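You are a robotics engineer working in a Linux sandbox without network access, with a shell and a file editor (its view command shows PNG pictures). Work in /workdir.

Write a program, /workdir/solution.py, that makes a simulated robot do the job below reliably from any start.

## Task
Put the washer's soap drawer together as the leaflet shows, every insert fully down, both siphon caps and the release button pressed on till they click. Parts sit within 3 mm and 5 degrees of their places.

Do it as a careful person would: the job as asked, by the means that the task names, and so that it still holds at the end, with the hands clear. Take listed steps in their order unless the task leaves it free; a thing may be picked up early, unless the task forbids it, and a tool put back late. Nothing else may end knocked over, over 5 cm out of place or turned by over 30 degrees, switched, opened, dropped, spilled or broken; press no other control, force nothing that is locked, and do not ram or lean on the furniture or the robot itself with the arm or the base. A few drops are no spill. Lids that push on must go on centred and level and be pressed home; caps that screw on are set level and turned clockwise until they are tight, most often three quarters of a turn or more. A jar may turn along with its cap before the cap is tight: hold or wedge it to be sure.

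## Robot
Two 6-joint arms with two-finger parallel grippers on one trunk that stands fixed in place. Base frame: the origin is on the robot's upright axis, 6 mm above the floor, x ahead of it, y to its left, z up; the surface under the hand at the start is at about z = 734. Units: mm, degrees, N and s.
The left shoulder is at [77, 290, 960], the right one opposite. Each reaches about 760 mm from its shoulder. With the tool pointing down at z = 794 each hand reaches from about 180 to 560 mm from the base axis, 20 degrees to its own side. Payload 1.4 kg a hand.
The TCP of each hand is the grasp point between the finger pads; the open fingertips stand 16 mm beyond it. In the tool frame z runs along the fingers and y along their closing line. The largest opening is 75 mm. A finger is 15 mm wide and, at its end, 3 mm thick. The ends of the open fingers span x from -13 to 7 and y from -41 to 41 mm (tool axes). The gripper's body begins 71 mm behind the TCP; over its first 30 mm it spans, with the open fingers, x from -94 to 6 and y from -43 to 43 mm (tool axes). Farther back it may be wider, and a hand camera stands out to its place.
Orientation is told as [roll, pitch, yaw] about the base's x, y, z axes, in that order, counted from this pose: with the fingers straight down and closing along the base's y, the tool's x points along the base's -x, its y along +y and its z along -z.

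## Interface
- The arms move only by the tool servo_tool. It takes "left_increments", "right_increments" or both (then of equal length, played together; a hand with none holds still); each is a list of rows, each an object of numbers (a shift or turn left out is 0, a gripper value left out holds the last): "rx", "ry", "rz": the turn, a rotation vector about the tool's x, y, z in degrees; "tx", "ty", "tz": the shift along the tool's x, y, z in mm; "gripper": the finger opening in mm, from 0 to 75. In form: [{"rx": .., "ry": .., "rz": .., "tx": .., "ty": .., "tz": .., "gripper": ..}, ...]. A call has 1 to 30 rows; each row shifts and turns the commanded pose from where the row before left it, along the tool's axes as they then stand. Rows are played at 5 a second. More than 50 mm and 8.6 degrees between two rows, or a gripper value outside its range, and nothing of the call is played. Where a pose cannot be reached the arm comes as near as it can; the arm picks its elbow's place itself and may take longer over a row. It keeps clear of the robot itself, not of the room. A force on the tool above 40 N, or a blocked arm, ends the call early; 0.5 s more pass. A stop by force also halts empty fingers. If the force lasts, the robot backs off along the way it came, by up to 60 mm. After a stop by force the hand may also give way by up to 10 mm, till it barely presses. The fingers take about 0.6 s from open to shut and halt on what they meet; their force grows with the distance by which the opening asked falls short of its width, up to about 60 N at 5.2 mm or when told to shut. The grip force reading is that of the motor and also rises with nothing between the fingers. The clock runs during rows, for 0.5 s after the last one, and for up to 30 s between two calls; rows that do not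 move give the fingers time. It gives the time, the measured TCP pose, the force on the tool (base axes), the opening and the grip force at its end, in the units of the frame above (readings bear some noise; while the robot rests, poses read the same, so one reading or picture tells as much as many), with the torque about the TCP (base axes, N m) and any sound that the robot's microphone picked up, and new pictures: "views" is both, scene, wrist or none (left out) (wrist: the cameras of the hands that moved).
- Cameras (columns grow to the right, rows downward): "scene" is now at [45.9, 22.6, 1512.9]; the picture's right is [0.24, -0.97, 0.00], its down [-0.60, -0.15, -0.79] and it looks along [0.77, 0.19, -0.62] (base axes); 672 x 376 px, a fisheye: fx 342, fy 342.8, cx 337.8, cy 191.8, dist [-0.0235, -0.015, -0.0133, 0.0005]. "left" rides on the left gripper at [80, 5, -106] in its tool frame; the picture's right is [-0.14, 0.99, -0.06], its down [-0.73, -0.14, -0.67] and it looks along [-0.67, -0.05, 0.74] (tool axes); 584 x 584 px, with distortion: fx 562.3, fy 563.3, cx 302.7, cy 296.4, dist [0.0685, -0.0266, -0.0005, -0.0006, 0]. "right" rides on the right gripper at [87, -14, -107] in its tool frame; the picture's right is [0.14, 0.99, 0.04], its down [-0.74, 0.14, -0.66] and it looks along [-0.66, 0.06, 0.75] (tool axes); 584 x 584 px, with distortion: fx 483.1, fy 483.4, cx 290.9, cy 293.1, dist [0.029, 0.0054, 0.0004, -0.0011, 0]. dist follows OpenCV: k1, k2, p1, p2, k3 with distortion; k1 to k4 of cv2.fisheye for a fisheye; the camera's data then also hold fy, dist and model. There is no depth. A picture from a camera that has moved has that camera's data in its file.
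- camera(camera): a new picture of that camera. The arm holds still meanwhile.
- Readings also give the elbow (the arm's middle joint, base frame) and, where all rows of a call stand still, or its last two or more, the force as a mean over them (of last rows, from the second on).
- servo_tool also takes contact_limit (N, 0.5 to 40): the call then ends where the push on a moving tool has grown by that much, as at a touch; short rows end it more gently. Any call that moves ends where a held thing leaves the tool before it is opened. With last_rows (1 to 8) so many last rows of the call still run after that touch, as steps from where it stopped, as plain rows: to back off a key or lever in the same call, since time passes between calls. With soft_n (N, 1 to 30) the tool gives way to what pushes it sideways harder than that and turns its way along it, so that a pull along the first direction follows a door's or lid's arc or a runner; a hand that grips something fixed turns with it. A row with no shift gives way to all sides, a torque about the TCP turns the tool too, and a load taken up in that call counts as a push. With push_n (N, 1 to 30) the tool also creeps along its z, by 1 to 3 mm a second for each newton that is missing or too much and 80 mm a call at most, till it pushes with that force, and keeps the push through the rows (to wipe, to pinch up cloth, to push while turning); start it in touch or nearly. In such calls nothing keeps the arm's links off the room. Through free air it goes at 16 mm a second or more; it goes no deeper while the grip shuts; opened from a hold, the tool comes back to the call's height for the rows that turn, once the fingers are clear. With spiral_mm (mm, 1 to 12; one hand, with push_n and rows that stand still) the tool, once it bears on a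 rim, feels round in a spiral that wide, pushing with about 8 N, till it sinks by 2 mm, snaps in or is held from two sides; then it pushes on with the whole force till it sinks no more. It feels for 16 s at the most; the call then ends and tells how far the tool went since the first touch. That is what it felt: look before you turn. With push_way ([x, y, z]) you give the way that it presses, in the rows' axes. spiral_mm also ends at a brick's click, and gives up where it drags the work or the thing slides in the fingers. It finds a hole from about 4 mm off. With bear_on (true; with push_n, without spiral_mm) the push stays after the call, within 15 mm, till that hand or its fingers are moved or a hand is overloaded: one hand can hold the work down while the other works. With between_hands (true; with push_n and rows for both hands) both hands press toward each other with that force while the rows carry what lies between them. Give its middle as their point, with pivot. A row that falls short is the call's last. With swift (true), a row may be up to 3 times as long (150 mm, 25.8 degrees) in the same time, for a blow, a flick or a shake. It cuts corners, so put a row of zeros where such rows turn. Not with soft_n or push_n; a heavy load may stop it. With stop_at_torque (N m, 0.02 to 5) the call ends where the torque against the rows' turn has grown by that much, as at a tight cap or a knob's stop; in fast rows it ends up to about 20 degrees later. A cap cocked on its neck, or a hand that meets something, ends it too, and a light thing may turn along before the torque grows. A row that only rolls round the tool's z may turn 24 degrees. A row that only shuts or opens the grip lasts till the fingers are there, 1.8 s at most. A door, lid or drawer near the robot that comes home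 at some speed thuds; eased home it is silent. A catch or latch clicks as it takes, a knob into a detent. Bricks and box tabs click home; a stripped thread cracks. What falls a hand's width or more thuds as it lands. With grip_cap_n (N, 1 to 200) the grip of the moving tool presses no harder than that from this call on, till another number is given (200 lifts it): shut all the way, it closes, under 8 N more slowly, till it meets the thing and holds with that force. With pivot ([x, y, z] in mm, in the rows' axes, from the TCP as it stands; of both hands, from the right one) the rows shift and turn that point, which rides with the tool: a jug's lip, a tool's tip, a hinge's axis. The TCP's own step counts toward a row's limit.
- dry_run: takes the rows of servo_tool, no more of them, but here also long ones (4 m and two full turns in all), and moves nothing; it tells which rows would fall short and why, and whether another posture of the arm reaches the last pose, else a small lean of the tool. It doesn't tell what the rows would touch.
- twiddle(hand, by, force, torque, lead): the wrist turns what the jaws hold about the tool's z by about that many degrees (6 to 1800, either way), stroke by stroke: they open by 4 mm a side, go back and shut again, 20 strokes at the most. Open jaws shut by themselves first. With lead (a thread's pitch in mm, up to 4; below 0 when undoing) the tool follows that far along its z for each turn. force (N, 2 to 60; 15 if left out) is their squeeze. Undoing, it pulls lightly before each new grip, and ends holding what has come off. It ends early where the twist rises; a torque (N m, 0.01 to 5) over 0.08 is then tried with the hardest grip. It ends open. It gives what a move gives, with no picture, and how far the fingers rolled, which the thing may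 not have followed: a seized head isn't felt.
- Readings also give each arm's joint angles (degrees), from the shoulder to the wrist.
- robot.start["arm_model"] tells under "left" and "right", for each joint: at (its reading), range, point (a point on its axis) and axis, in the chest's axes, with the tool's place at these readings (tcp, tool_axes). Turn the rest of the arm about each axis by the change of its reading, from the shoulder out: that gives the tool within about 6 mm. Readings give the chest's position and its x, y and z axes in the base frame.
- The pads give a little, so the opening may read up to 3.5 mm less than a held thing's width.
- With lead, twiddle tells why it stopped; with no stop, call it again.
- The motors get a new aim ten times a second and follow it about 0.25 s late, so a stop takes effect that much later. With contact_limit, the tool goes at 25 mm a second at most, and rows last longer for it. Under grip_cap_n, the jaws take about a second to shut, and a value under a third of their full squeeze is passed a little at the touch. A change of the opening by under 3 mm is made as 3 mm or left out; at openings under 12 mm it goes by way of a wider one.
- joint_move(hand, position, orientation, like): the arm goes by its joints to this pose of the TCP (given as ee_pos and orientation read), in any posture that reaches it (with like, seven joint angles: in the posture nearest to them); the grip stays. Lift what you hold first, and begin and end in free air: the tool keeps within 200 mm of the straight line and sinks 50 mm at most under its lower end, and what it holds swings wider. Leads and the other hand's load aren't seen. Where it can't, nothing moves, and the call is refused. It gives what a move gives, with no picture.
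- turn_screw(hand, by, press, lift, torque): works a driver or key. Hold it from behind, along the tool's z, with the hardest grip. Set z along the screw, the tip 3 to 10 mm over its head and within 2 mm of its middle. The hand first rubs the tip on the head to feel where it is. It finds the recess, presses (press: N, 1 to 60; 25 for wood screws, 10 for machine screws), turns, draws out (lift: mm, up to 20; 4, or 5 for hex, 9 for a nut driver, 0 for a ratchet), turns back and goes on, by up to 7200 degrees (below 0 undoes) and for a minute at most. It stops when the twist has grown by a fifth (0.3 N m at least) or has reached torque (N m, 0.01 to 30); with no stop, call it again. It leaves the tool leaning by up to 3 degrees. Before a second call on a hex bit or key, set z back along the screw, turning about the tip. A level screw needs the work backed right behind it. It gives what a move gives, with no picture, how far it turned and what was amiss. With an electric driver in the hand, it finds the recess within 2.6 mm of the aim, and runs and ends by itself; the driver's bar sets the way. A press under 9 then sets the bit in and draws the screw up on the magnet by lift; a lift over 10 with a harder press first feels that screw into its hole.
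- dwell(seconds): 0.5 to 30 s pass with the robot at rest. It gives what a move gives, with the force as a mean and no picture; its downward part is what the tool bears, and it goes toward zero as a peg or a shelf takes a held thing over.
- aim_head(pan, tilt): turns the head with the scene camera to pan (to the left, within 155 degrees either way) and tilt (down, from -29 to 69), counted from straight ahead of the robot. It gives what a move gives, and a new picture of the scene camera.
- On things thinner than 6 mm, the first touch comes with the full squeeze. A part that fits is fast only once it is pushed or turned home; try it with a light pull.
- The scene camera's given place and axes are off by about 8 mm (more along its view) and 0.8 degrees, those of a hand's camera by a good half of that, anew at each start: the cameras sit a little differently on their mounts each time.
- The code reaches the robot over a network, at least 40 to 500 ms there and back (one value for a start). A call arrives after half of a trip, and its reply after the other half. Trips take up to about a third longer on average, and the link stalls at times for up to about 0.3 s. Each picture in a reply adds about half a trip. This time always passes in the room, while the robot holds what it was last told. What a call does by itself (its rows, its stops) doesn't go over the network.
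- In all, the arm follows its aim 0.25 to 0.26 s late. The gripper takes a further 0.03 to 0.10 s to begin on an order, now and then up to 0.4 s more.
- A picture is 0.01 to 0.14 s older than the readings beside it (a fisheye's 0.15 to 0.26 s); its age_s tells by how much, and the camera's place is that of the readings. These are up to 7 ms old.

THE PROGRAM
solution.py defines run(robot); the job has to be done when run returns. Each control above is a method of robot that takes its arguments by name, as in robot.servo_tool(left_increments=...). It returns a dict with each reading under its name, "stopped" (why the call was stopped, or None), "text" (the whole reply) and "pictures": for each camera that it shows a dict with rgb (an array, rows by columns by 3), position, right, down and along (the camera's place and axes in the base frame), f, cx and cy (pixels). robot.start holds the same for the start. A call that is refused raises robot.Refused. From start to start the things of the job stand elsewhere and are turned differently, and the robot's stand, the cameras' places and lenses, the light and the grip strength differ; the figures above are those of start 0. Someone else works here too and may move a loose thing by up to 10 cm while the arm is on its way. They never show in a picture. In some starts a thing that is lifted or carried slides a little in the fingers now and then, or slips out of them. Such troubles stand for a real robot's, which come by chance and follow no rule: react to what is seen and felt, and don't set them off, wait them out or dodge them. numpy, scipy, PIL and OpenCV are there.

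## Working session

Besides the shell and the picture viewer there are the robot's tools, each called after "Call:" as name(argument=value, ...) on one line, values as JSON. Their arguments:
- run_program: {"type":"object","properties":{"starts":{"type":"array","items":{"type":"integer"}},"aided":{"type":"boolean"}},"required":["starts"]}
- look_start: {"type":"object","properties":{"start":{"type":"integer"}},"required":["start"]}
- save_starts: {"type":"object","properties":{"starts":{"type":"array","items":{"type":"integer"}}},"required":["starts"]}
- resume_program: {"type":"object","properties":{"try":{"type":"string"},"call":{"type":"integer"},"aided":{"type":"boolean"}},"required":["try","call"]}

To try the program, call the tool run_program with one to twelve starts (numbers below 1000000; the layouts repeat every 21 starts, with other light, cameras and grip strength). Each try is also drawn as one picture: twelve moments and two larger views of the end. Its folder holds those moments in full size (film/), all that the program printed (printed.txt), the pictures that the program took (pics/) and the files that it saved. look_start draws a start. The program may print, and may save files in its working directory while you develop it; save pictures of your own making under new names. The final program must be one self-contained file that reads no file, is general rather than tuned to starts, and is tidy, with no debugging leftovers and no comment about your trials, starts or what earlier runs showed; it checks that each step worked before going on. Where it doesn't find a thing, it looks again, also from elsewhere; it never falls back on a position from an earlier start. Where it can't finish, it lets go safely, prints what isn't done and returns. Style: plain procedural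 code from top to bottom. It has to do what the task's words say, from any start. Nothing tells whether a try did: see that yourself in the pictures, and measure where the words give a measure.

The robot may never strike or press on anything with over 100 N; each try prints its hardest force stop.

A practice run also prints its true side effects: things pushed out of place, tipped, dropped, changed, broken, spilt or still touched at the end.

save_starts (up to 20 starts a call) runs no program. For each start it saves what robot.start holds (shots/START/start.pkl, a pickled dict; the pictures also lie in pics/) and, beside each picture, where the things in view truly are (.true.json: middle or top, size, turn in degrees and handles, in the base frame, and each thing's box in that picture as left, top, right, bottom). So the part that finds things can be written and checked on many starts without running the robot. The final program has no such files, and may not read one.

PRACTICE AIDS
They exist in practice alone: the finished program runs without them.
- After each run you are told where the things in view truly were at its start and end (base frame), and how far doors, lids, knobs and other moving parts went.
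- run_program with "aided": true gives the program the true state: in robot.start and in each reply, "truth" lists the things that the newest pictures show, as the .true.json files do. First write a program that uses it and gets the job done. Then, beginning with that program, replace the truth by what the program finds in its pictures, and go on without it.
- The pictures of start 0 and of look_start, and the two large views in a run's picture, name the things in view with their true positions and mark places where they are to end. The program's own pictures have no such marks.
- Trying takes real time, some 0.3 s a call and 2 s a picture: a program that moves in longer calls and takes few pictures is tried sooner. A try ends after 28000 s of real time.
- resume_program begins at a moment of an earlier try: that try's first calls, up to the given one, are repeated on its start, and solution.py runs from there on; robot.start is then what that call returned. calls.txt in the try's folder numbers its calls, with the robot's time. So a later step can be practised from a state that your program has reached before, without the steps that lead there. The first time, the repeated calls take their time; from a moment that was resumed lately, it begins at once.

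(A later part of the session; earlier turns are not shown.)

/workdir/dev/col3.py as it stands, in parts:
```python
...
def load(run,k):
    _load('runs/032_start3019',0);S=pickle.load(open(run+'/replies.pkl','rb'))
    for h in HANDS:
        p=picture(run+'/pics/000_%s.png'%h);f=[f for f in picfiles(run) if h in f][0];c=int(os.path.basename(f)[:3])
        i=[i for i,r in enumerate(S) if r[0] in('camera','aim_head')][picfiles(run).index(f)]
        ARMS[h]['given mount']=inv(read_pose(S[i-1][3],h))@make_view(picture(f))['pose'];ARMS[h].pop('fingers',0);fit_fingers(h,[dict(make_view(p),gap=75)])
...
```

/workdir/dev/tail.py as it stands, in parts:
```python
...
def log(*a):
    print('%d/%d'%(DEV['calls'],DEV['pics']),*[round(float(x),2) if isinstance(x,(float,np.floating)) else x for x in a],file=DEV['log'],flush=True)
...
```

```bash
cd /workdir && cat dev/tail.py | head -80; python - <<'EOF'
import pickle
for r,c in (('034_start4011',385),('034_start4013',414),('034_start4016',731),('034_start4021',483),('034_start4018',127)):
    R=pickle.load(open(f'runs/{r}/replies.pkl','rb'))
    print('==',r)
    for i in range(c-3,c+1):
        x=R[i-1]; d=x[3]
        print(i,x[0],d.get('time_s'),d.get('left_finger_gap'),d.get('left_finger_force'),d.get('right_finger_gap'),d.get('right_finger_force'),d.get('left_ee_pos'))
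    print(R[c-1][3]['text'][:400].replace('\n',' | '))
EOF
```

```text
import pickle,time,faulthandler,traceback,zlib
np.set_printoptions(precision=1,suppress=True,linewidth=200)
RESUME=None;DEV={'calls':0,'pics':0,'t':0,'replies':[],'kept':[],'wait':0}
def log(*a):
    print('%d/%d'%(DEV['calls'],DEV['pics']),*[round(float(x),2) if isinstance(x,(float,np.floating)) else x for x in a],file=DEV['log'],flush=True)
def slim(x):
    if isinstance(x,dict) and 'raw' in x:
        return {k:(('z',zlib.compress(v.tobytes()),v.shape) if k=='range' else v) for k,v in x.items() if k not in('gx','gy','raw','rgb','maps','blur','colours','ballot')}
    if isinstance(x,(list,tuple)): return type(x)(slim(y) for y in x)
    return x
def keep(tag,*a):
    DEV['kept'].append(pickle.loads(pickle.dumps((tag,DEV['calls'])+tuple(slim(x) for x in a))))
def checkpoint(tag):
    log('checkpoint',tag)
    pickle.dump((tag,ARMS,{k:slim(v) for k,v in WORLD.items()}),open('state_%04d.pkl'%DEV['calls'],'wb'))
_make_view=make_view
def make_view(picture):
    return dict(_make_view(picture),pic=picture.get('pic',0))
class Proxy:
    def __init__(s,r): s.r=r;s.start=r.start;s.Refused=r.Refused
    def __getattr__(s,name):
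        def call(**kw):
            faulthandler.dump_traceback_later(400,exit=True,file=DEV['log'])
            if DEV['calls']>3500 or time.time()-DEV["t0"]>7000: raise SystemError('budget')
            t=time.time();DEV['calls']+=1;r=getattr(s.r,name)(**kw);DEV['wait']+=time.time()-t
            for p in r.get('pictures',{}).values(): DEV['pics']+=1;p['pic']=DEV['pics']
            DEV['t']=r.get('time_s',DEV['t'])
            DEV['replies'].append((name,{h:ARMS[h].get('aim') for h in HANDS},[k for k in kw],{k:v for k,v in r.items() if k not in('pictures',)}))
            snd=[l for l in r.get('text','').splitlines() if 'sound' in l.lower() or 'heard' in l.lower()]
            if r.get('stopped') or snd: log('!!',r.get('stopped'),snd)
            return r
        return call
_run=run
def run(robot):
    DEV.update(log=open('log.txt','w'),t0=time.time())
    faulthandler.dump_traceback_later(400,exit=True,file=DEV['log'])
    try:
        if RESUME:
            tag,a,w=pickle.loads(RESUME);w['views']=[];WORLD.update(w)
            for h in HANDS: ARMS[h].update(a[h])
            resume(Proxy(robot),tag)
        else: _run(Proxy(robot))
    except Exception: print(traceback.format_exc()[-900:])
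    finally:
        faulthandler.cancel_dump_traceback_later()
        pickle.dump(DEV['replies'],open('replies.pkl','wb'));pickle.dump(DEV['kept'],open('kept.pkl','wb'))
        print('calls %d pics %d sim %.0f real %.0f wait %.0f mem %d'%(DEV['calls'],DEV['pics'],DEV['t'],time.time()-DEV['t0'],DEV['wait'],__import__('resource').getrusage(0).ru_maxrss/1000))
== 034_start4011
382 servo_tool 677.1 13.3 59.5 27.7 0.1 [518.7, 336.0, 856.8]
383 servo_tool 680.9 13.3 59.8 27.7 0.0 [518.6, 335.9, 856.8]
384 servo_tool 687.5 13.3 60.2 27.7 0.1 [280.0, -33.1, 886.3]
385 servo_tool 689.3 0.0 46.2 27.7 0.1 [282.3, -37.9, 839.5]
time_s: 689.3 | left_ee_pos: [282.3, -37.9, 839.5] | left_orientation: [-0.6, -5.8, -133.7] | left_ft_force: [0.3, -0.2, 0.7] | left_mean force: [-0.23, -0.12, 1.1] | left_torque: [0.01, -0.01, 0.01] | left_finger_gap: 0.0 | left_finger_force: 46.2 | left_joint angles: [60.3, 36.2, 0.0, 88.4, 54.4, 84.3, -73.5] | left_elbow: [146.9, 147.0, 1173.0] | right_ee_pos: [270.2, -451.4, 982.2] | right_orientation: [-0.9, -0.1,
== 034_start4013
411 servo_tool 771.0 29.6 0.1 27.8 0.1 [504.7, 274.2, 829.2]
412 servo_tool 772.5 13.4 57.6 27.8 0.0 [504.7, 274.4, 829.2]
413 servo_tool 773.5 13.4 58.2 27.8 0.0 [504.7, 274.4, 829.2]
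414 servo_tool 775.6 0.0 44.6 27.8 0.1 [506.8, 274.3, 849.4]
time_s: 775.6 | left_ee_pos: [506.8, 274.3, 849.4] | left_orientation: [-4.4, -8.6, 27.8] | left_ft_force: [-0.8, 0.3, -2.8] | left_mean force: [0.03, -0.23, -2.25] | left_torque: [-0.02, -0.02, 0.01] | left_finger_gap: 0.0 | left_finger_force: 44.6 | left_joint angles: [0.7, 43.0, 0.0, 74.6, 52.8, 90.3, 28.1] | left_elbow: [260.0, 297.0, 1152.9] | right_ee_pos: [490.3, -168.7, 864.1] | right_orientation: [-0.4, 2.7, -
== 034_start4016
728 servo_tool 1189.1 13.4 51.9 27.8 0.0 [554.4, 229.5, 827.0]
729 servo_tool 1190.1 13.4 52.2 27.8 0.0 [554.4, 229.5, 827.0]
730 servo_tool 1192.2 13.4 52.5 27.8 0.1 [550.0, 229.9, 839.5]
731 servo_tool 1194.0 0.0 40.6 27.8 0.0 [550.2, 229.9, 870.2]
time_s: 1194.0 | left_ee_pos: [550.2, 229.9, 870.2] | left_orientation: [-1.6, -18.8, -35.8] | left_ft_force: [0.3, 0.0, -1.8] | left_torque: [0.0, -0.07, 0.01] | left_finger_gap: 0.0 | left_finger_force: 40.6 | left_joint angles: [7.0, 47.8, 0.0, 61.4, 54.9, 79.6, -27.6] | left_elbow: [273.9, 274.0, 1137.0] | right_ee_pos: [502.7, -190.3, 856.8] | right_orientation: [-0.6, -0.3, -83.6] | right_ft_force: [1.0, 0.2, -2.
== 034_start4021
480 servo_tool 836.3 13.4 58.1 27.8 0.1 [428.2, 224.0, 833.4]
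481 servo_tool 838.3 13.4 58.2 27.8 0.1 [432.0, 223.1, 851.9]
482 servo_tool 840.3 13.4 58.5 27.8 0.0 [434.3, 222.8, 879.9]
483 servo_tool 844.0 0.0 44.9 27.8 0.0 [297.7, 5.0, 847.4]
time_s: 844.0 | left_ee_pos: [297.7, 5.0, 847.4] | left_orientation: [-3.9, -0.2, 57.3] | left_ft_force: [-0.2, 0.3, 2.0] | left_mean force: [-0.41, 0.75, 1.28] | left_torque: [0.01, -0.04, -0.05] | left_finger_gap: 0.0 | left_finger_force: 44.9 | left_joint angles: [45.0, 23.8, 0.0, 106.8, 45.6, 91.0, 102.3] | left_elbow: [149.0, 209.9, 1202.0] | right_ee_pos: [441.2, -183.2, 861.7] | right_orientation: [-0.2, 3.3, -9
== 034_start4018
124 servo_tool 313.0 74.8 0.0 14.6 59.8 [456.5, 78.0, 927.0]
125 servo_tool 315.2 74.8 0.1 14.6 59.9 [456.5, 78.0, 927.0]
126 servo_tool 319.4 74.8 0.0 14.6 60.5 [269.2, 449.2, 982.8]
127 servo_tool 325.1 74.8 0.0 0.0 46.0 [269.7, 449.1, 982.7]
time_s: 325.1 | left_ee_pos: [269.7, 449.1, 982.7] | left_orientation: [0.1, -0.3, 0.0] | left_ft_force: [0.1, 1.2, 0.4] | left_mean force: [2.81, 1.43, 0.96] | left_torque: [0.0, -0.01, -0.03] | left_finger_gap: 74.8 | left_finger_force: 0.0 | left_joint angles: [-30.5, 4.4, 0.0, 99.3, 75.9, 89.9, -30.5] | left_elbow: [95.1, 319.9, 1223.0] | right_ee_pos: [336.4, -122.9, 790.4] | right_orientation: [1.3, 32.1, 89.3] | r
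```

```bash
cd /workdir && cat > dev/slides.py <<'EOF'
import glob,re,sys,collections,numpy as np
np.set_printoptions(precision=1,suppress=True)
for d in sorted(glob.glob('runs/02[3-9]_*')+glob.glob('runs/03[0-4]_*')+glob.glob('runs/03[7-9]_*')+glob.glob('runs/04[0-9]_*')):
    try: L=open(d+'/log.txt').read().split('\n')
    except: continue
    kind=None;last=None;out=[]
    for l in L:
        if ' PLAN ' in l:
            m=re.search(r'(cap|divider|grille|gate|strainer|button|panel) (left|right)',l)
            kind=m.group(1) if m else None
        if ' gripped ' in l: last=None
        if ' in hand ' in l:
            w=l.split();merit=float(w[4]);v=np.array([float(x) for x in l[l.index('[')+1:l.index(']')].split()])[[0,2,4]]
            if merit>0.45:
                if last is not None and (abs(v-last)>(2,2,3)).any(): out.append(f"{kind}@{l.split('/')[0]}:d{v-last}")
                if last is None and (abs(v)>(5,5,7)).any(): out.append(f"{kind}@{l.split('/')[0]}:first{v}")
                last=v
        if '!!' in l and 'left the tool' in l: out.append(f"DROP {kind}@{l.split('/')[0]}")
    if out: print(d.split('/')[1],' '.join(out)[:260])
EOF
python dev/slides.py | tail -70
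```

```text
023_start14 DROP panel@580
023_start17 divider@74:first[ 1.   6.7 -1.9] DROP strainer@231 DROP gate@552 cap@602:first[-8.6  2.3 -0.5]
024_start214 cap@53:first[6.6 3.9 2.7] button@454:d[ 1.8 -2.6  1.9]
024_start218 cap@55:first[4.2 8.5 3.4]
024_start222 button@433:d[ 0.1  0.4 -4.6]
024_start225 cap@152:first[ 0.8 11.2  4.8]
026_start226 cap@71:d[-3.7  5.9 -2.1] cap@169:first[-1.7  6.5 -2.4]
026_start227 cap@119:first[ 2.3 -8.6  5.8] cap@196:first[ 0.6 -8.3  2.9] cap@231:first[ 0.4 -6.8  2.4] cap@235:d[ 0.5 -2.1  0.3]
026_start228 cap@52:first[ 7.6 -0.3  2.8] DROP cap@136 cap@184:first[6.6 4.2 2.1]
026_start229 cap@91:first[ 1.4 -5.7 -0.8] cap@144:first[1.1 5.7 2.2] cap@219:first[ 0.3 -7.7  6.7] cap@290:first[-5.4  9.3 -2.6] cap@318:first[ 1.5 -8.3  4.3] cap@347:first[ 1.6 -8.9  4.3] cap@381:first[ 0.8 -8.5  4.4] cap@416:first[ 3.  -8.4  4.2]
026_start230 cap@128:first[ 3.3 -8.7  0.6] cap@159:first[ 1.3 -8.6 -0.1] cap@192:first[ 1.8 -7.8  0.9] cap@227:first[ 0.1 -7.  -0.4] cap@259:first[  0.4 -10.7   0.8] cap@289:first[ 1.4 -7.5  0.5] cap@323:first[ 2.3 -6.5  0.9]
026_start235 cap@50:first[7.2 4.2 2. ] cap@102:first[ 1.4 -8.1  3.7] cap@133:first[-1.1 -6.1  3. ] cap@166:first[ 1.8 -5.7  1.4] cap@228:first[ 0.1 -7.   3.2] cap@254:first[ 0.2 -9.   3.1]
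027_start239 cap@55:first[2.6 7.8 2.6] divider@247:first[10.3 10.7 -0.3]
027_start248 gate@374:d[-1.1  2.3 -0.5]
027_start250 cap@139:first[2.3 9.6 0.3]
027_start256 cap@51:first[ 4.9  5.9 -0.3]
028_start260 cap@55:first[0.9 8.3 1.7] cap@80:first[-6.5 10.7  6. ] grille@338:d[-3.6  1.4  0.1]
028_start267 cap@70:d[-0.5  3.3  9.5] cap@155:first[ 5.5  4.9 -1.9]
028_start272 cap@75:first[3.3 7.5 0.8] cap@137:first[0.3 5.1 1.3]
028_start277 cap@50:first[8.1 4.2 1.6]
028_start293 cap@52:first[1.1 9.5 1.9] cap@113:first[0.7 5.5 2.4] cap@139:first[-3.3 10.8  9. ]
030_start1009 cap@50:first[ 5.3 -0.4  2.4]
030_start1017 cap@155:first[ 0.6 -5.2  2.5]
030_start1021 cap@113:first[-0.8  5.5  0.4]
030_start1024 cap@129:first[-5.1  9.6  0.2]
030_start1026 cap@54:first[ 6.3 -0.1  1.6]
030_start1029 cap@69:first[-2.9  7.2 14.7]
031_start2018 cap@63:first[-1.8  8.8  8.7] cap@140:first[-3.4 10.1  5.7]
031_start2020 cap@137:first[ 4.8  7.8 -1.2]
031_start2021 cap@146:first[7.4 5.4 3. ]
031_start2023 DROP panel@404
031_start2024 cap@54:first[2.4 9.5 2. ]
031_start2035 cap@150:first[5.6 2.9 0.5]
031_start2036 cap@72:first[6.3 9.  0.4]
032_start2020 cap@55:first[ 6.2  3.1 -0.6]
032_start2031 DROP cap@153 divider@237:first[ 3.2 -6.2  0. ] DROP panel@520 panel@793:d[-1.2  2.2  1.1] panel@844:d[ 0.9  2.4 -1.8]
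032_start2036 cap@54:first[5.5 8.  1.4]
032_start3006 DROP cap@169 cap@239:first[-2.1  7.3  1.2] cap@239:d[-1.5  4.6  7.9] panel@575:first[2.1 5.9 5.6]
032_start3013 panel@509:first[-0.9 -1.8 13.4]
032_start3014 gate@337:first[0.  6.9 0. ]
032_start3015 DROP panel@438 panel@529:d[ 0.5 -0.3 -6. ] panel@560:d[ -0.7   0.7 -13. ]
032_start3016 cap@203:d[-0.8  4.2 10.1] divider@293:first[ 0.8  7.4 -0.7]
032_start3019 cap@105:first[ 5.2 -1.4  0.2]
034_start4011 DROP panel@385
034_start4012 cap@49:d[-1.4  3.9  6.8]
034_start4013 DROP panel@414 panel@441:first[-0.2  6.  -0.3]
034_start4014 panel@392:first[ 1.   5.4 -0.4]
034_start4015 cap@82:first[-0.6  9.5 -0.1]
034_start4016 cap@75:first[ 2.3  6.  -1.1] cap@197:first[5.9 5.9 1.5] DROP panel@731
034_start4017 cap@128:first[ -0.9  -0.5 -10.7]
034_start4018 DROP cap@127
034_start4019 cap@53:first[ 0.9 11.   1.3] divider@257:first[4.2 7.5 0.6] panel@1035:first[ 2.2  6.5 -1.3]
034_start4021 DROP button@344 DROP panel@483
```

```bash
cd /workdir && for s in 023_start17:74 027_start239:247 032_start3006:575 032_start3013:509 032_start3014:337 032_start3016:293 034_start4013:441 034_start4014:392 034_start4019:257 034_start4019:1035 032_start3015:560 032_start2031:844; do r=${s%:*}; c=${s#*:}; echo == $r; awk -v c=$c '{split($1,a,"/"); if (a[1]+0<=c && /gripped/) g=$0; if (a[1]+0==c && /in hand/) {print g; print}}' runs/$r/log.txt | cut -c1-220; done; grep -n "PINCH\s*=\|FINGERTIP\s*=" src/*.py; grep -h "panel" -A0 runs/034_*/log.txt | grep PLAN | cut -c1-100 | head -30
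```

```text
== 023_start17
67/20 gripped 53.2 [1.  0.3 7.1 0.1 0.7 0. ]
74/21 in hand 1 0.54 163 [ 1.   0.   6.7  0.  -1.9 -0. ]
== 027_start239
240/47 gripped 1.7 [ 2.6  1.  16.9  0.   0.4 -0.2]
247/49 in hand 2 0.65 415 [10.3 -0.1 10.7  0.1 -0.3 -0. ]
== 032_start3006
570/125 gripped 13.4 [-5.5 -3.8  3.1 -0.8  1.5  0.3]
575/126 in hand 1 0.74 132 [ 2.1  0.1  5.9 -0.   5.6  0. ]
== 032_start3013
504/109 gripped 13.7 [-1.7  3.3 -0.1  0.   0.4  0. ]
509/110 in hand 1 0.44 161 [ 0.6  0.3  2.2 -0.1  2.4  0. ]
504/109 gripped 13.7 [-1.7  3.3 -0.1  0.   0.4  0. ]
509/110 in hand 1 0.56 205 [-0.9  0.2 -1.8 -0.  13.4 -0. ]
== 032_start3014
331/72 gripped 53.1 [-0.5  3.7  5.9  0.2  0.4  0.1]
337/73 in hand 1 0.74 180 [ 0.  -0.1  6.9  0.   0.  -0. ]
== 032_start3016
287/59 gripped 53.3 [-1.3 -0.6  7.1  0.7  0.4  0.1]
293/60 in hand 1 0.73 171 [ 0.8  0.1  7.4 -0.  -0.7 -0. ]
== 034_start4013
434/92 gripped 13.3 [-0.6  1.3  2.1 -0.8 -0.   0.1]
441/94 in hand 2 0.61 755 [-0.2  0.1  6.  -0.1 -0.3  0. ]
== 034_start4014
387/84 gripped 13.5 [ 2.2  1.1  3.5 -0.  -1.4  0.1]
392/85 in hand 1 0.7 221 [ 1.   0.1  5.4  0.  -0.4  0. ]
== 034_start4019
250/48 gripped 2.1 [ 1.6  2.6  7.5  0.  -0.4  0.2]
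257/50 in hand 2 0.66 320 [ 4.2 -0.   7.5  0.   0.6  0. ]
== 034_start4019
1028/361 gripped 13.3 [ 0.5 -1.7 -0.2 -0.1  0.3 -0.3]
1035/363 in hand 2 0.6 617 [ 2.2 -0.2  6.5  0.  -1.3 -0. ]
== 032_start3015
493/108 gripped 13.2 [ 1.8 -3.6 -0.3  3.1 -1.8  1.7]
560/122 in hand 2 0.65 554 [  4.9  -0.1   6.9   0.1 -28.8  -0. ]
== 032_start2031
539/121 gripped 13.3 [ 0.3  0.5  1.4 -0.4 -0.   0.2]
844/202 in hand 1 0.67 331 [ 4.9 -0.1  8.3  0.1 -3.6 -0. ]
src/d_plan.py:4:PINCH = np.array([0.5, 0.0, 9.5])
src/d_plan.py:5:FINGERTIP = 16.0
420/90 PLAN front panel panel left True False 40.0 [-20, -20] [486.2 174.6 754.8] [451.5 -39.  755.1
433/92 PLAN front panel panel left True False 40.0 [-20, -20] [486.7 175.6 755.1] [451.5 -39.  755.1
372/87 PLAN front panel panel left False False 40.0 [-5, -5] [519.6 334.8 753.7] [284.9 -44.9 741. ]
396/92 PLAN front panel panel left True False 40.0 [0, 0] [288.7 -25.9 740.9] [441.2 110.9 753.8]
417/91 PLAN front panel panel left True False 40.0 [-10, -10] [442.8 282.3 759.6] [490.  132.5 760.6
402/86 PLAN front panel panel left True False 40.0 [-10, -10] [508.2 270.8 758.3] [478.5  75.9 759.2
425/91 PLAN front panel panel left True False 40.0 [-10, -10] [508.7 268.2 758.7] [478.5  75.9 759.2
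378/83 PLAN front panel panel left False False 40.0 [-5, -5] [532.3 350.7 757.8] [281.8 -36.8 745.1]
400/86 PLAN front panel panel left True False 40.0 [0, 0] [282.9 -33.1 744. ] [439.7 146.4 757.9]
658/143 PLAN front panel panel left False False 40.0 [-5, -5] [505.9 251.1 756.8] [313.9  13.5 744.8
678/146 PLAN front panel panel left True False 40.0 [-15, -15] [312.6  16.8 744.5] [501.5  76.4 757.
723/171 PLAN front panel panel left True False 40.0 [-20, -20] [559.5 220.2 756.9] [491.4  51.4 758.
742/176 PLAN front panel panel left True False 40.0 [-15, -15] [550.1 221.4 757.6] [491.4  51.4 758.
455/102 PLAN front panel panel left True False 40.0 [-30, -30] [602.3 273.8 749.5] [468.2  65.4 751.
494/107 PLAN front panel panel left False False 40.0 [0, 0] [450.6 179.7 757.7] [314.9  -4.9 746.2]
516/110 PLAN front panel panel right True False 40.0 [-20, -20] [315.1  -5.8 745.2] [484.9 -20.7 759
444/91 PLAN front panel panel left False False 40.0 [-25, -25] [589.6 146.4 751.4] [ 336.1 -136.5  7
1020/360 PLAN front panel panel right True False 40.0 [-20, -20] [ 335.3 -137.   739.2] [519.1 -71.7
465/99 PLAN front panel panel left False False 40.0 [0, 0] [411.5 235.7 756.2] [283.9  23.5 744.7]
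494/104 PLAN front panel panel left True False 40.0 [-10, -10] [280.6  28.1 745. ] [457.4  58.4 757.
```

```bash
cd /workdir && cat src/d_plan.py
```

```text
# ---------------------------------------------------------------------------
# Planning: the room that an arm needs, and which grips lead to a part's place
# ---------------------------------------------------------------------------
PINCH = np.array([0.5, 0.0, 9.5])
FINGERTIP = 16.0
WIDE_OPEN = 75.0
OVER_DRAWER = 64.0
STAND_OFF = pose(-60 * Z)
SPARES = (26, 18, 12, 8)
FINGER_BALLS = np.array([(x, r, z, r) for z, r, row in (
    (14, 2, (4.5, -0.5, -5.5)), (8, 2.7, (4, -3.5, -11)), (1, 3.3, (3, -4, -11, -18)), (-7, 4.2, (2, -7, -15, -23)),
    (-17, 6, (0, -10, -20, -30)), (-29, 8.5, (-2, -14, -26, -38)), (-45, 12, (-6, -26, -48)),
    (-58, 13, (-7, -32, -60, -82))) for x in row])
HAND_BALLS = np.array([(x, y, -82, 17) for x in (-10, -44, -78) for y in (-31, 0, 31)]
                      + [(-44, 0, -118, 33), (-44, 0, -166, 48), (20, 0, -115, 12), (50, 0, -115, 12)])
TRUNK = make_shape([(-150, 160, -520, 520, 0, 860), (-150, 110, -380, 380, 0, 1010)], spacing=300)
HANDY_SPOTS = ((330, 0), (340, -140), (340, 140), (380, -300), (380, 300))
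GRIP_ANGLES = np.arange(0, 360, 5)
REGRIP_COST = {"cap": 3, "button": 3, "grille": 3, "strainer": 3, "panel": 6, "divider": 10, "gate": 10}

ARMS = {hand: {} for hand in HANDS}
WORLD = {"parts": [], "views": [], "sightings": [], "tints": {}, "sounds": []}


def hand_balls(hand, gap):
    """Balls (x, y, z, radius) that fill a hand, in its tool frame, the fingertips first."""
    fingers = FINGER_BALLS + (0, gap / 2, 0, 0)
    both = np.stack([fingers, fingers * (1, -1, 1, 1)], 1).reshape(-1, 4)
    return np.vstack([both, HAND_BALLS, np.r_[apply(ARMS[hand]["mount"], (0, 0, -8)), 21]])


def placed_balls(tools, balls):
    centres = balls[..., :3] @ np.swapaxes(tools[..., :3, :3], -1, -2) + tools[..., None, :3, 3]
    return np.concatenate([centres, np.broadcast_to(balls[..., 3:], centres.shape[:-1] + (1,))], -1)


def arm_balls(hand, q, gap=WIDE_OPEN):
    """Balls that fill a whole arm with what it holds, in the base frame."""
    heading = turn(Z * q[0])
    shoulder = np.array([60, 300 * SIDE[hand], 960]) + heading @ (20, 0, 0)
    elbow = shoulder + heading @ turn(Y * q[1]) @ (0, 0, 264)
    wrist = elbow + heading @ turn(Y * (q[1] + q[2] - 90)) @ (245, 0, 60)
    balls = hand_balls(hand, gap)
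    held = ARMS[hand].get("held")
    if held:
        points = KINDS[held["kind"]]["shape"]["points"]
        points = apply(held["in_hand"], points[::len(points) // 40 + 1])
        balls = np.vstack([balls, np.c_[points, np.ones(len(points))]])
    return np.vstack([placed_balls(forward(hand, q), balls), np.c_[np.linspace(wrist, elbow, 6), np.full(6, 48)]])


def box_distance(boxes, points):
    distance = FAR
    for box in boxes:
        beyond = np.maximum(box[::2] - points, points - box[1::2])
        distance = np.minimum(distance, norm(np.maximum(beyond, 0), axis=-1) + np.minimum(beyond.max(-1), 0))
    return distance


def clearances(balls, obstacles):
    """The free space round each ball, counted up to 40 mm. Obstacles are pairs of shape and pose."""
    free = np.full(balls.shape[:-1], 40.0)
    for shape, place in obstacles:
        boxes = np.vstack([shape["boxes"]] + [(x - r, x + r, y - r, y + r, a, b) for x, y, r, a, b in shape["rounds"]])
        corners = apply(place, shape["points"])
        reach = balls[..., 3:] + 40
        near = ((balls[..., :3] + reach > corners.min(0)) & (balls[..., :3] - reach < corners.max(0))).all(-1)
        distance = box_distance(boxes, apply(inv(place), balls[near][:, :3])) - balls[near][:, 3]
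        free[near] = np.minimum(free[near], distance)
    return free


def ball_gap(some, others):
    return (norm(some[:, None, :3] - others[:, :3], axis=-1) - some[:, None, 3] - others[:, 3]).min()


def others_than(part):
    return [other for other in WORLD["parts"] if other is not part and other["pose"] is not None]


def shapes_besides(part=None):
    return [(KINDS[other["kind"]]["shape"], other["pose"]) for other in others_than(part)]


def things_besides(part):
    return [(DRAWER, WORLD["drawer"]), (FIXTURES, WORLD["board"])] + shapes_besides(part)


def screens_for(part):
    """What may hide a part."""
    return things_besides(part) + [(BOARD, WORLD["board"])]


def obstacles_besides(part=None):
    """All that stands about, except the given part, what the hands hold and the foot of the leaflet's stand."""
    return things_besides(part) + [(LEAFLET, WORLD["leaflet"] @ pose(30 * Z)), (TRUNK, np.eye(4))]


def ground_height(points):
    local = apply(inv(WORLD["board"]), points)[..., :2]
    on_board = ((local > BOARD_BOX[0:4:2]) & (local < BOARD_BOX[1:4:2])).all(-1)
    in_drawer = (np.abs(apply(inv(WORLD["drawer"]), points)[..., :2]) < DRAWER_BOXES[0][1:4:2]).all(-1)
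    return WORLD["board"][2, 3] - BOARD_THICKNESS * ~on_board + DRAWER_BOXES[0][5] * in_drawer


def resting(shape, point, rotation):
    """The pose of a shape that rests on the ground with its middle over the point."""
    points = shape["points"] @ rotation.T
    position = point - (points.min(0) + points.max(0)) / 2
    position[2] = ground_height(point) - points[:, 2].min()
    return pose(position, rotation)


def posture_cost(hand, tools):
    """How awkward tool poses are for an arm; infinite where it cannot take them."""
    q = np.nan_to_num(inverse(hand, tools), nan=999.0)
    room = np.minimum(q - ARMS[hand]["offsets"] - JOINT_LOW, JOINT_HIGH - q + ARMS[hand]["offsets"]).min(-1)
    bend = np.minimum(q[..., 2], q[..., 2] - ARMS[hand]["offsets"][2])
    cost = ((np.maximum(12 - room, 0) / 6) ** 2 + (np.maximum(60 - bend, 0) / 14) ** 2
            + (q[..., 4] / 60) ** 2 + (np.maximum(q[..., 2] - 125, 0) / 15) ** 2)
    wary = placed_balls(tools, np.c_[[WRIST_IN_TOOL, (-44, 0, -82), PINCH, ARMS[hand]["mount"][:3, 3]], (85, 90, 70, 48)])
    off_trunk = (box_distance(TRUNK["boxes"], wary[..., :3]) > wary[..., 3]).all(-1) & (wary[..., 0, 0] > 240)
    return np.where((room > 3) & (bend > 32) & (q[..., 2] < 138) & off_trunk, cost, np.inf)


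def grip_table(hand, kind):
    """All grips of a kind of part: tool poses in the part's frame, their widths and their costs."""
    tables = KINDS[kind].setdefault("tables", {})
    if hand not in tables:
        tools, widths, costs = [], [], []
        for point, closing, width, reluctance in KINDS[kind]["grips"]:
            for y in (closing, -closing):
                for angle in GRIP_ANGLES:
                    z = turn(y * angle) @ (X if closing[2] else -Z)
                    tools.append(pose(point, np.array([np.cross(y, z), y, z]).T) @ pose(-PINCH))
                    widths.append(width)
                    costs.append(reluctance)
        balls = placed_balls(np.array(tools), np.array([hand_balls(hand, width + 3) for width in widths]))
        free = clearances(balls, [(shape, np.eye(4)) for shape in [KINDS[kind]["shape"], *KINDS[kind].get("keep off", ())]]).min(-1)
        tables[hand] = np.array(tools), np.array(widths, float), np.where(free > 1, costs, np.inf)
    return tables[hand]


def straddling(tools, spare):
    """Where tools stand while their fingers are so much wider than the part. If the closing line slopes, the lower
    finger goes no deeper than it will be when shut, and stands back so that it rolls nothing away under the upper."""
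    across, result = unit(tools[..., :3, 1] * (1, 1, 0)), tools.copy()
    result[..., :3, 3] += spare / 2 * np.abs(tools[..., 2:3, 1]) * Z - 13 * tools[..., 2:3, 1] * across
    return result


def room_cost(hand, tools, gaps, obstacles):
    """How cramped tool poses are; infinite where the hand would touch something. Fingertips may touch the ground."""
    shapes = {gap: hand_balls(hand, gap) for gap in set(gaps)}
    balls = placed_balls(tools, np.array([shapes[gap] for gap in gaps]))
    above = clearances(balls, [(GROUND, WORLD["board"])]) + 8 * (np.arange(balls.shape[1]) < 20)
    free = np.minimum(clearances(balls, obstacles), above).min(-1)
    return np.where(free > 1.5, (np.maximum(8 - free, 0) / 3) ** 2 + np.maximum(25 - free, 0) / 50, np.inf)


def grip_costs(hand, kind, places, obstacles, height, spare, tilt_weight):
    """Costs (places by grips) of holding a part at these places, coming from so high above
    with the fingers so much wider than the part."""
    (grips, widths, own_costs), costs = grip_table(hand, kind), []
    for batch in batches(places, 16):
        tools = batch[:, None] @ grips
        tilt = np.degrees(np.arccos(np.clip(-tools[..., 2, 2], -1, 1)))
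        cost = own_costs + tilt_weight * (tilt / 30) ** 2 + 200 / spare * tools[..., 2, 1] ** 2 + 60 * tools[..., 2, 1] ** 4
        cost[(tilt > 62) | (np.abs(tools[..., 2, 1]) > 0.68)] = np.inf
        for above in (0, height):
            live = np.isfinite(cost)
            cost[live] += 0.5 * posture_cost(hand, pose(Z * above) @ tools[live])
        live = np.isfinite(cost)
        if live.any():
            gaps = np.minimum(np.broadcast_to(widths, cost.shape)[live] + spare, WIDE_OPEN)
            cost[live] += room_cost(hand, straddling(tools[live], spare), gaps, obstacles)
        costs.append(cost)
    return np.vstack(costs)


def stops_for(part, rests):
    """Level places with room round them for setting a part down: for each, all poses that look the same."""
    kind = KINDS[part["kind"]]
    corner = np.array([180.0, -520.0, 0.0])
    grid = corner + 10 * np.moveaxis(np.indices((50, 105, 1)), 0, -1)[:, :, 0]
    grid[..., 2] = heights = ground_height(grid)
    balls = np.stack([np.concatenate([grid + height * Z, np.full((50, 105, 1), 20)], -1) for height in (8, 35, 60)])
    step = ndimage.maximum_filter(heights, 3) > ndimage.minimum_filter(heights, 3)
    room = np.minimum(clearances(balls, obstacles_besides(part)).min(0) + 20, 25 * ndimage.distance_transform_edt(~step))
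    middles, stops = grid[10:40, 10:95].reshape(-1, 3), []
    for rest in rests:
        standing = abs(rest[2, 2]) > 0.9
        for yaw in ALL_TURNS[:24 // len(kind["alike"])] if standing else ALL_TURNS:
            rotation = yaw[:3, :3] @ rest
            footprint = np.unique(np.round((kind["shape"]["points"] - kind["shape"]["middle"]) @ rotation[:2].T / 10), axis=0)
            cells = np.round((middles - corner)[:, None, :2] / 10 + footprint).astype(int)
            free = room[cells[..., 0], cells[..., 1]].min(1)
            merit = 3 * free - 1000 * (free < 20)
            for index in {np.argmax(merit - norm(middles[:, :2] - spot, axis=1)) for spot in HANDY_SPOTS}:
                stops.append(resting(kind["shape"], middles[index], rotation)
                             @ np.array(kind["alike"] if standing or len(kind["alike"]) < 3 else HALF_TURNS))
    return stops


def levelled(kind, place):
    """A round part's pose, spun about its axis till its y is level."""
    if KINDS[kind]["alike"] is not ALL_TURNS:
        return place
    return place @ pose(rotation=turn(Z * np.degrees(np.arctan2(place[2, 1], place[2, 0]))))


def plan_taking(part):
    """Poses in which a part may be thought to lie, and the costs (hands by spares by poses by grips) of taking it so.
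    Shutting fingers bring a part into line, so one that rolls may be taken askew and one that is far off leaning."""
    kind, place, widths = part["kind"], levelled(part["kind"], part["pose"]), grip_table("left", part["kind"])[1]
    pivot, spins, starts, costs = apply(place, KINDS[kind]["shape"]["middle"]), KINDS[kind]["alike"], [], []
    if spins is ALL_TURNS and abs(place[2, 2]) < 0.3:
        spins, skews = FINE_TURNS, [(angle * Z, abs(angle) / 3.5) for angle in (0, -14, 14, -28, 28)]
    else:
        pivot, skews = apply(place, KINDS[kind]["grips"][0][0]), [(-angle * Y, angle) for angle in (0, 7, 14)]
    for skew, reluctance in skews:
        if all(reluctance + 2 < some.min() for some in costs):
            starts.append(nudged(place, np.r_[0, 0, 0, skew], pivot) @ spins)
            costs.append(np.array([[grip_costs(hand, kind, starts[-1], obstacles_besides(part), 30, spare, 0.3) + reluctance
                                    + (14 / max(spare - reluctance, 1)) ** 2 - 0.29 for spare in SPARES] for hand in HANDS]))
    costs = np.concatenate(costs, 2)
    for hand, grip in part.get("bad grips", ()):
        costs[HANDS.index(hand), :, :, widths == widths[grip]] += 0.7
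    return np.vstack(starts), costs


def plan_regrips(part, onward, targets, aside):
    """Lower the costs (hands by grips) of going on with a part where setting it down and taking it anew is cheaper,
    and note those places in the targets. A part that is only put aside is done with when it is far from here."""
    kind, grips = part["kind"], grip_table("left", part["kind"])[0]
    is_round = KINDS[kind]["alike"] is ALL_TURNS
    stops = stops_for(part, KINDS[kind]["rests"] if is_round else [UPRIGHT])
    places, stop_of = np.vstack(stops), np.repeat(np.arange(len(stops)), [len(stop) for stop in stops])
    picking = np.array([grip_costs(hand, kind, places, obstacles_besides(part), 30, 20, 0.3) for hand in HANDS])
    # A stout part rights itself when it is let go leaning a little.
    leans = np.arange(-2, 3) if is_round or kind == "strainer" else np.zeros(1, int)
    neighbours = np.array([np.roll(np.arange(len(grips)).reshape(-1, len(GRIP_ANGLES)), -lean, -1).ravel() for lean in leans])
    putting = np.array([picking[..., some] + 0.25 * lean ** 2 for lean, some in zip(leans, neighbours)])
    for _ in range(1 if aside else 4):
        from_stop = np.array([0.0 if aside and norm((stop[0] - part["pose"])[:2, 3]) > 150 else np.inf for stop in stops])
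        np.minimum.at(from_stop, stop_of, (picking + onward[:, None]).min((0, 2)))
        by_stop = putting.min(0) + from_stop[stop_of][:, None] + REGRIP_COST[kind]
        for h, g in np.argwhere(by_stop.min(1) < onward - 1e-6):
            best = by_stop[h, :, g].argmin()
            leaning = grips[neighbours[putting[:, h, best, g].argmin(), g]]
            onward[h, g], targets[h, g] = by_stop[h, best, g], places[best] @ leaning @ inv(grips[g])


def plan_hand_over(kind, taking, onward):
    """The cheapest way to pass a part from hand to hand in the air, for the costs (hands by grips) of taking it
    and of going on with it: that cost, the first hand's index, both grips and the part's pose."""
    grips, widths, _ = grip_table("left", kind)
    meetings = np.array([pose((400, 0, WORLD["board"][2, 3] + 190), rotation) @ pose(-KINDS[kind]["shape"]["middle"])
                         for rotation in Rotation.random(1500, 0).as_matrix()])
    best = np.inf, 0, 0, 0, None
    for h, hands in enumerate((HANDS, HANDS[::-1])):
        choices = [], []
        for hand, costs, ways in zip(hands, (taking[h], onward[1 - h]), choices):
            some = np.arange(0, len(costs), 3) + costs.reshape(-1, 3).argmin(1)
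            for g in some[np.argsort(costs[some])[:30]]:
                tools = meetings @ grips[g]
                cost = costs[g] + (posture_cost(hand, tools) + posture_cost(hand, tools @ STAND_OFF)) / 2
                ways.append((g, np.where(tools[:, 2, 2] < 0, cost, np.inf),
                             placed_balls(grips[g], hand_balls(hand, min(widths[g] + 20, WIDE_OPEN)))))
        for first, first_cost, first_balls in choices[0]:
            for second, second_cost, second_balls in choices[1]:
                fingers = ball_gap(first_balls, second_balls)
                bodies = ball_gap(first_balls[first_balls[:, 3] > 10], second_balls[second_balls[:, 3] > 10])
                cost = first_cost + second_cost + (max(20 - fingers, 0) / 6) ** 2 + (max(70 - bodies, 0) / 15) ** 2
                if cost.min() < best[0] and fingers > 5:
                    best = cost.min(), h, first, second, meetings[cost.argmin()]
    return best


def plan_move(part, step):
    """The first move on the cheapest way of a part to its seat (without a step: out of the way): the hand, the grip,
    the fingers' opening, the part's pose for that grip and where it goes, or the move of the hand that it is passed to.
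    None if there is no way."""
    kind, obstacles = part["kind"], obstacles_besides(part)
    alike, grips, widths = np.array(KINDS[kind]["alike"]), *grip_table("left", kind)[:2]
    starts, taking = plan_taking(part)
    if not np.isfinite(taking).any():
        return None
    direct, targets = np.full((2, len(grips)), np.inf), np.zeros((2, len(grips), 4, 4))
    if step:
        seats, rise = WORLD["drawer"] @ pose(step["seat"]) @ alike, OVER_DRAWER - step["seat"][2]
        seating = np.array([grip_costs(hand, kind, pose(4 * Z) @ seats, obstacles, rise, 7, 1.5) for hand in HANDS])
        tips_below = (placed_balls(grips, FINGER_BALLS) @ (0, 0, 1, -1)).min(-1) < 0
        direct, targets = np.where(tips_below, np.inf, seating.min(1)), seats[seating.argmin(1)]
    least, onward = taking.min((1, 2)), direct.copy()
    if (least + direct).min() > REGRIP_COST[kind] + 1:
        plan_regrips(part, onward, targets, not step)

    def move(h, g, start, spare):
        return {"hand": HANDS[h], "grip": g, "opening": min(widths[g] + spare, WIDE_OPEN), "start": start,
                "target": targets[h, g], "final": onward[h, g] == direct[h, g]}

    cost, (h, g), passed_on = (least + onward).min(), np.unravel_index((least + onward).argmin(), least.shape), None
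    if cost > 2 * MAKESHIFT:
        passing = plan_hand_over(kind, least, onward)
        if passing[0] < cost + MAKESHIFT:
            cost, h, g = passing[:3]
            passed_on = move(1 - h, *passing[3:], SPARES[0])
    spare, start = np.unravel_index(taking[h, :, :, g].argmin(), taking.shape[1:3])
    log("  plan cost", cost)
    return dict(move(h, g, starts[start], SPARES[spare]), passed_on=passed_on) if np.isfinite(cost) else None
```

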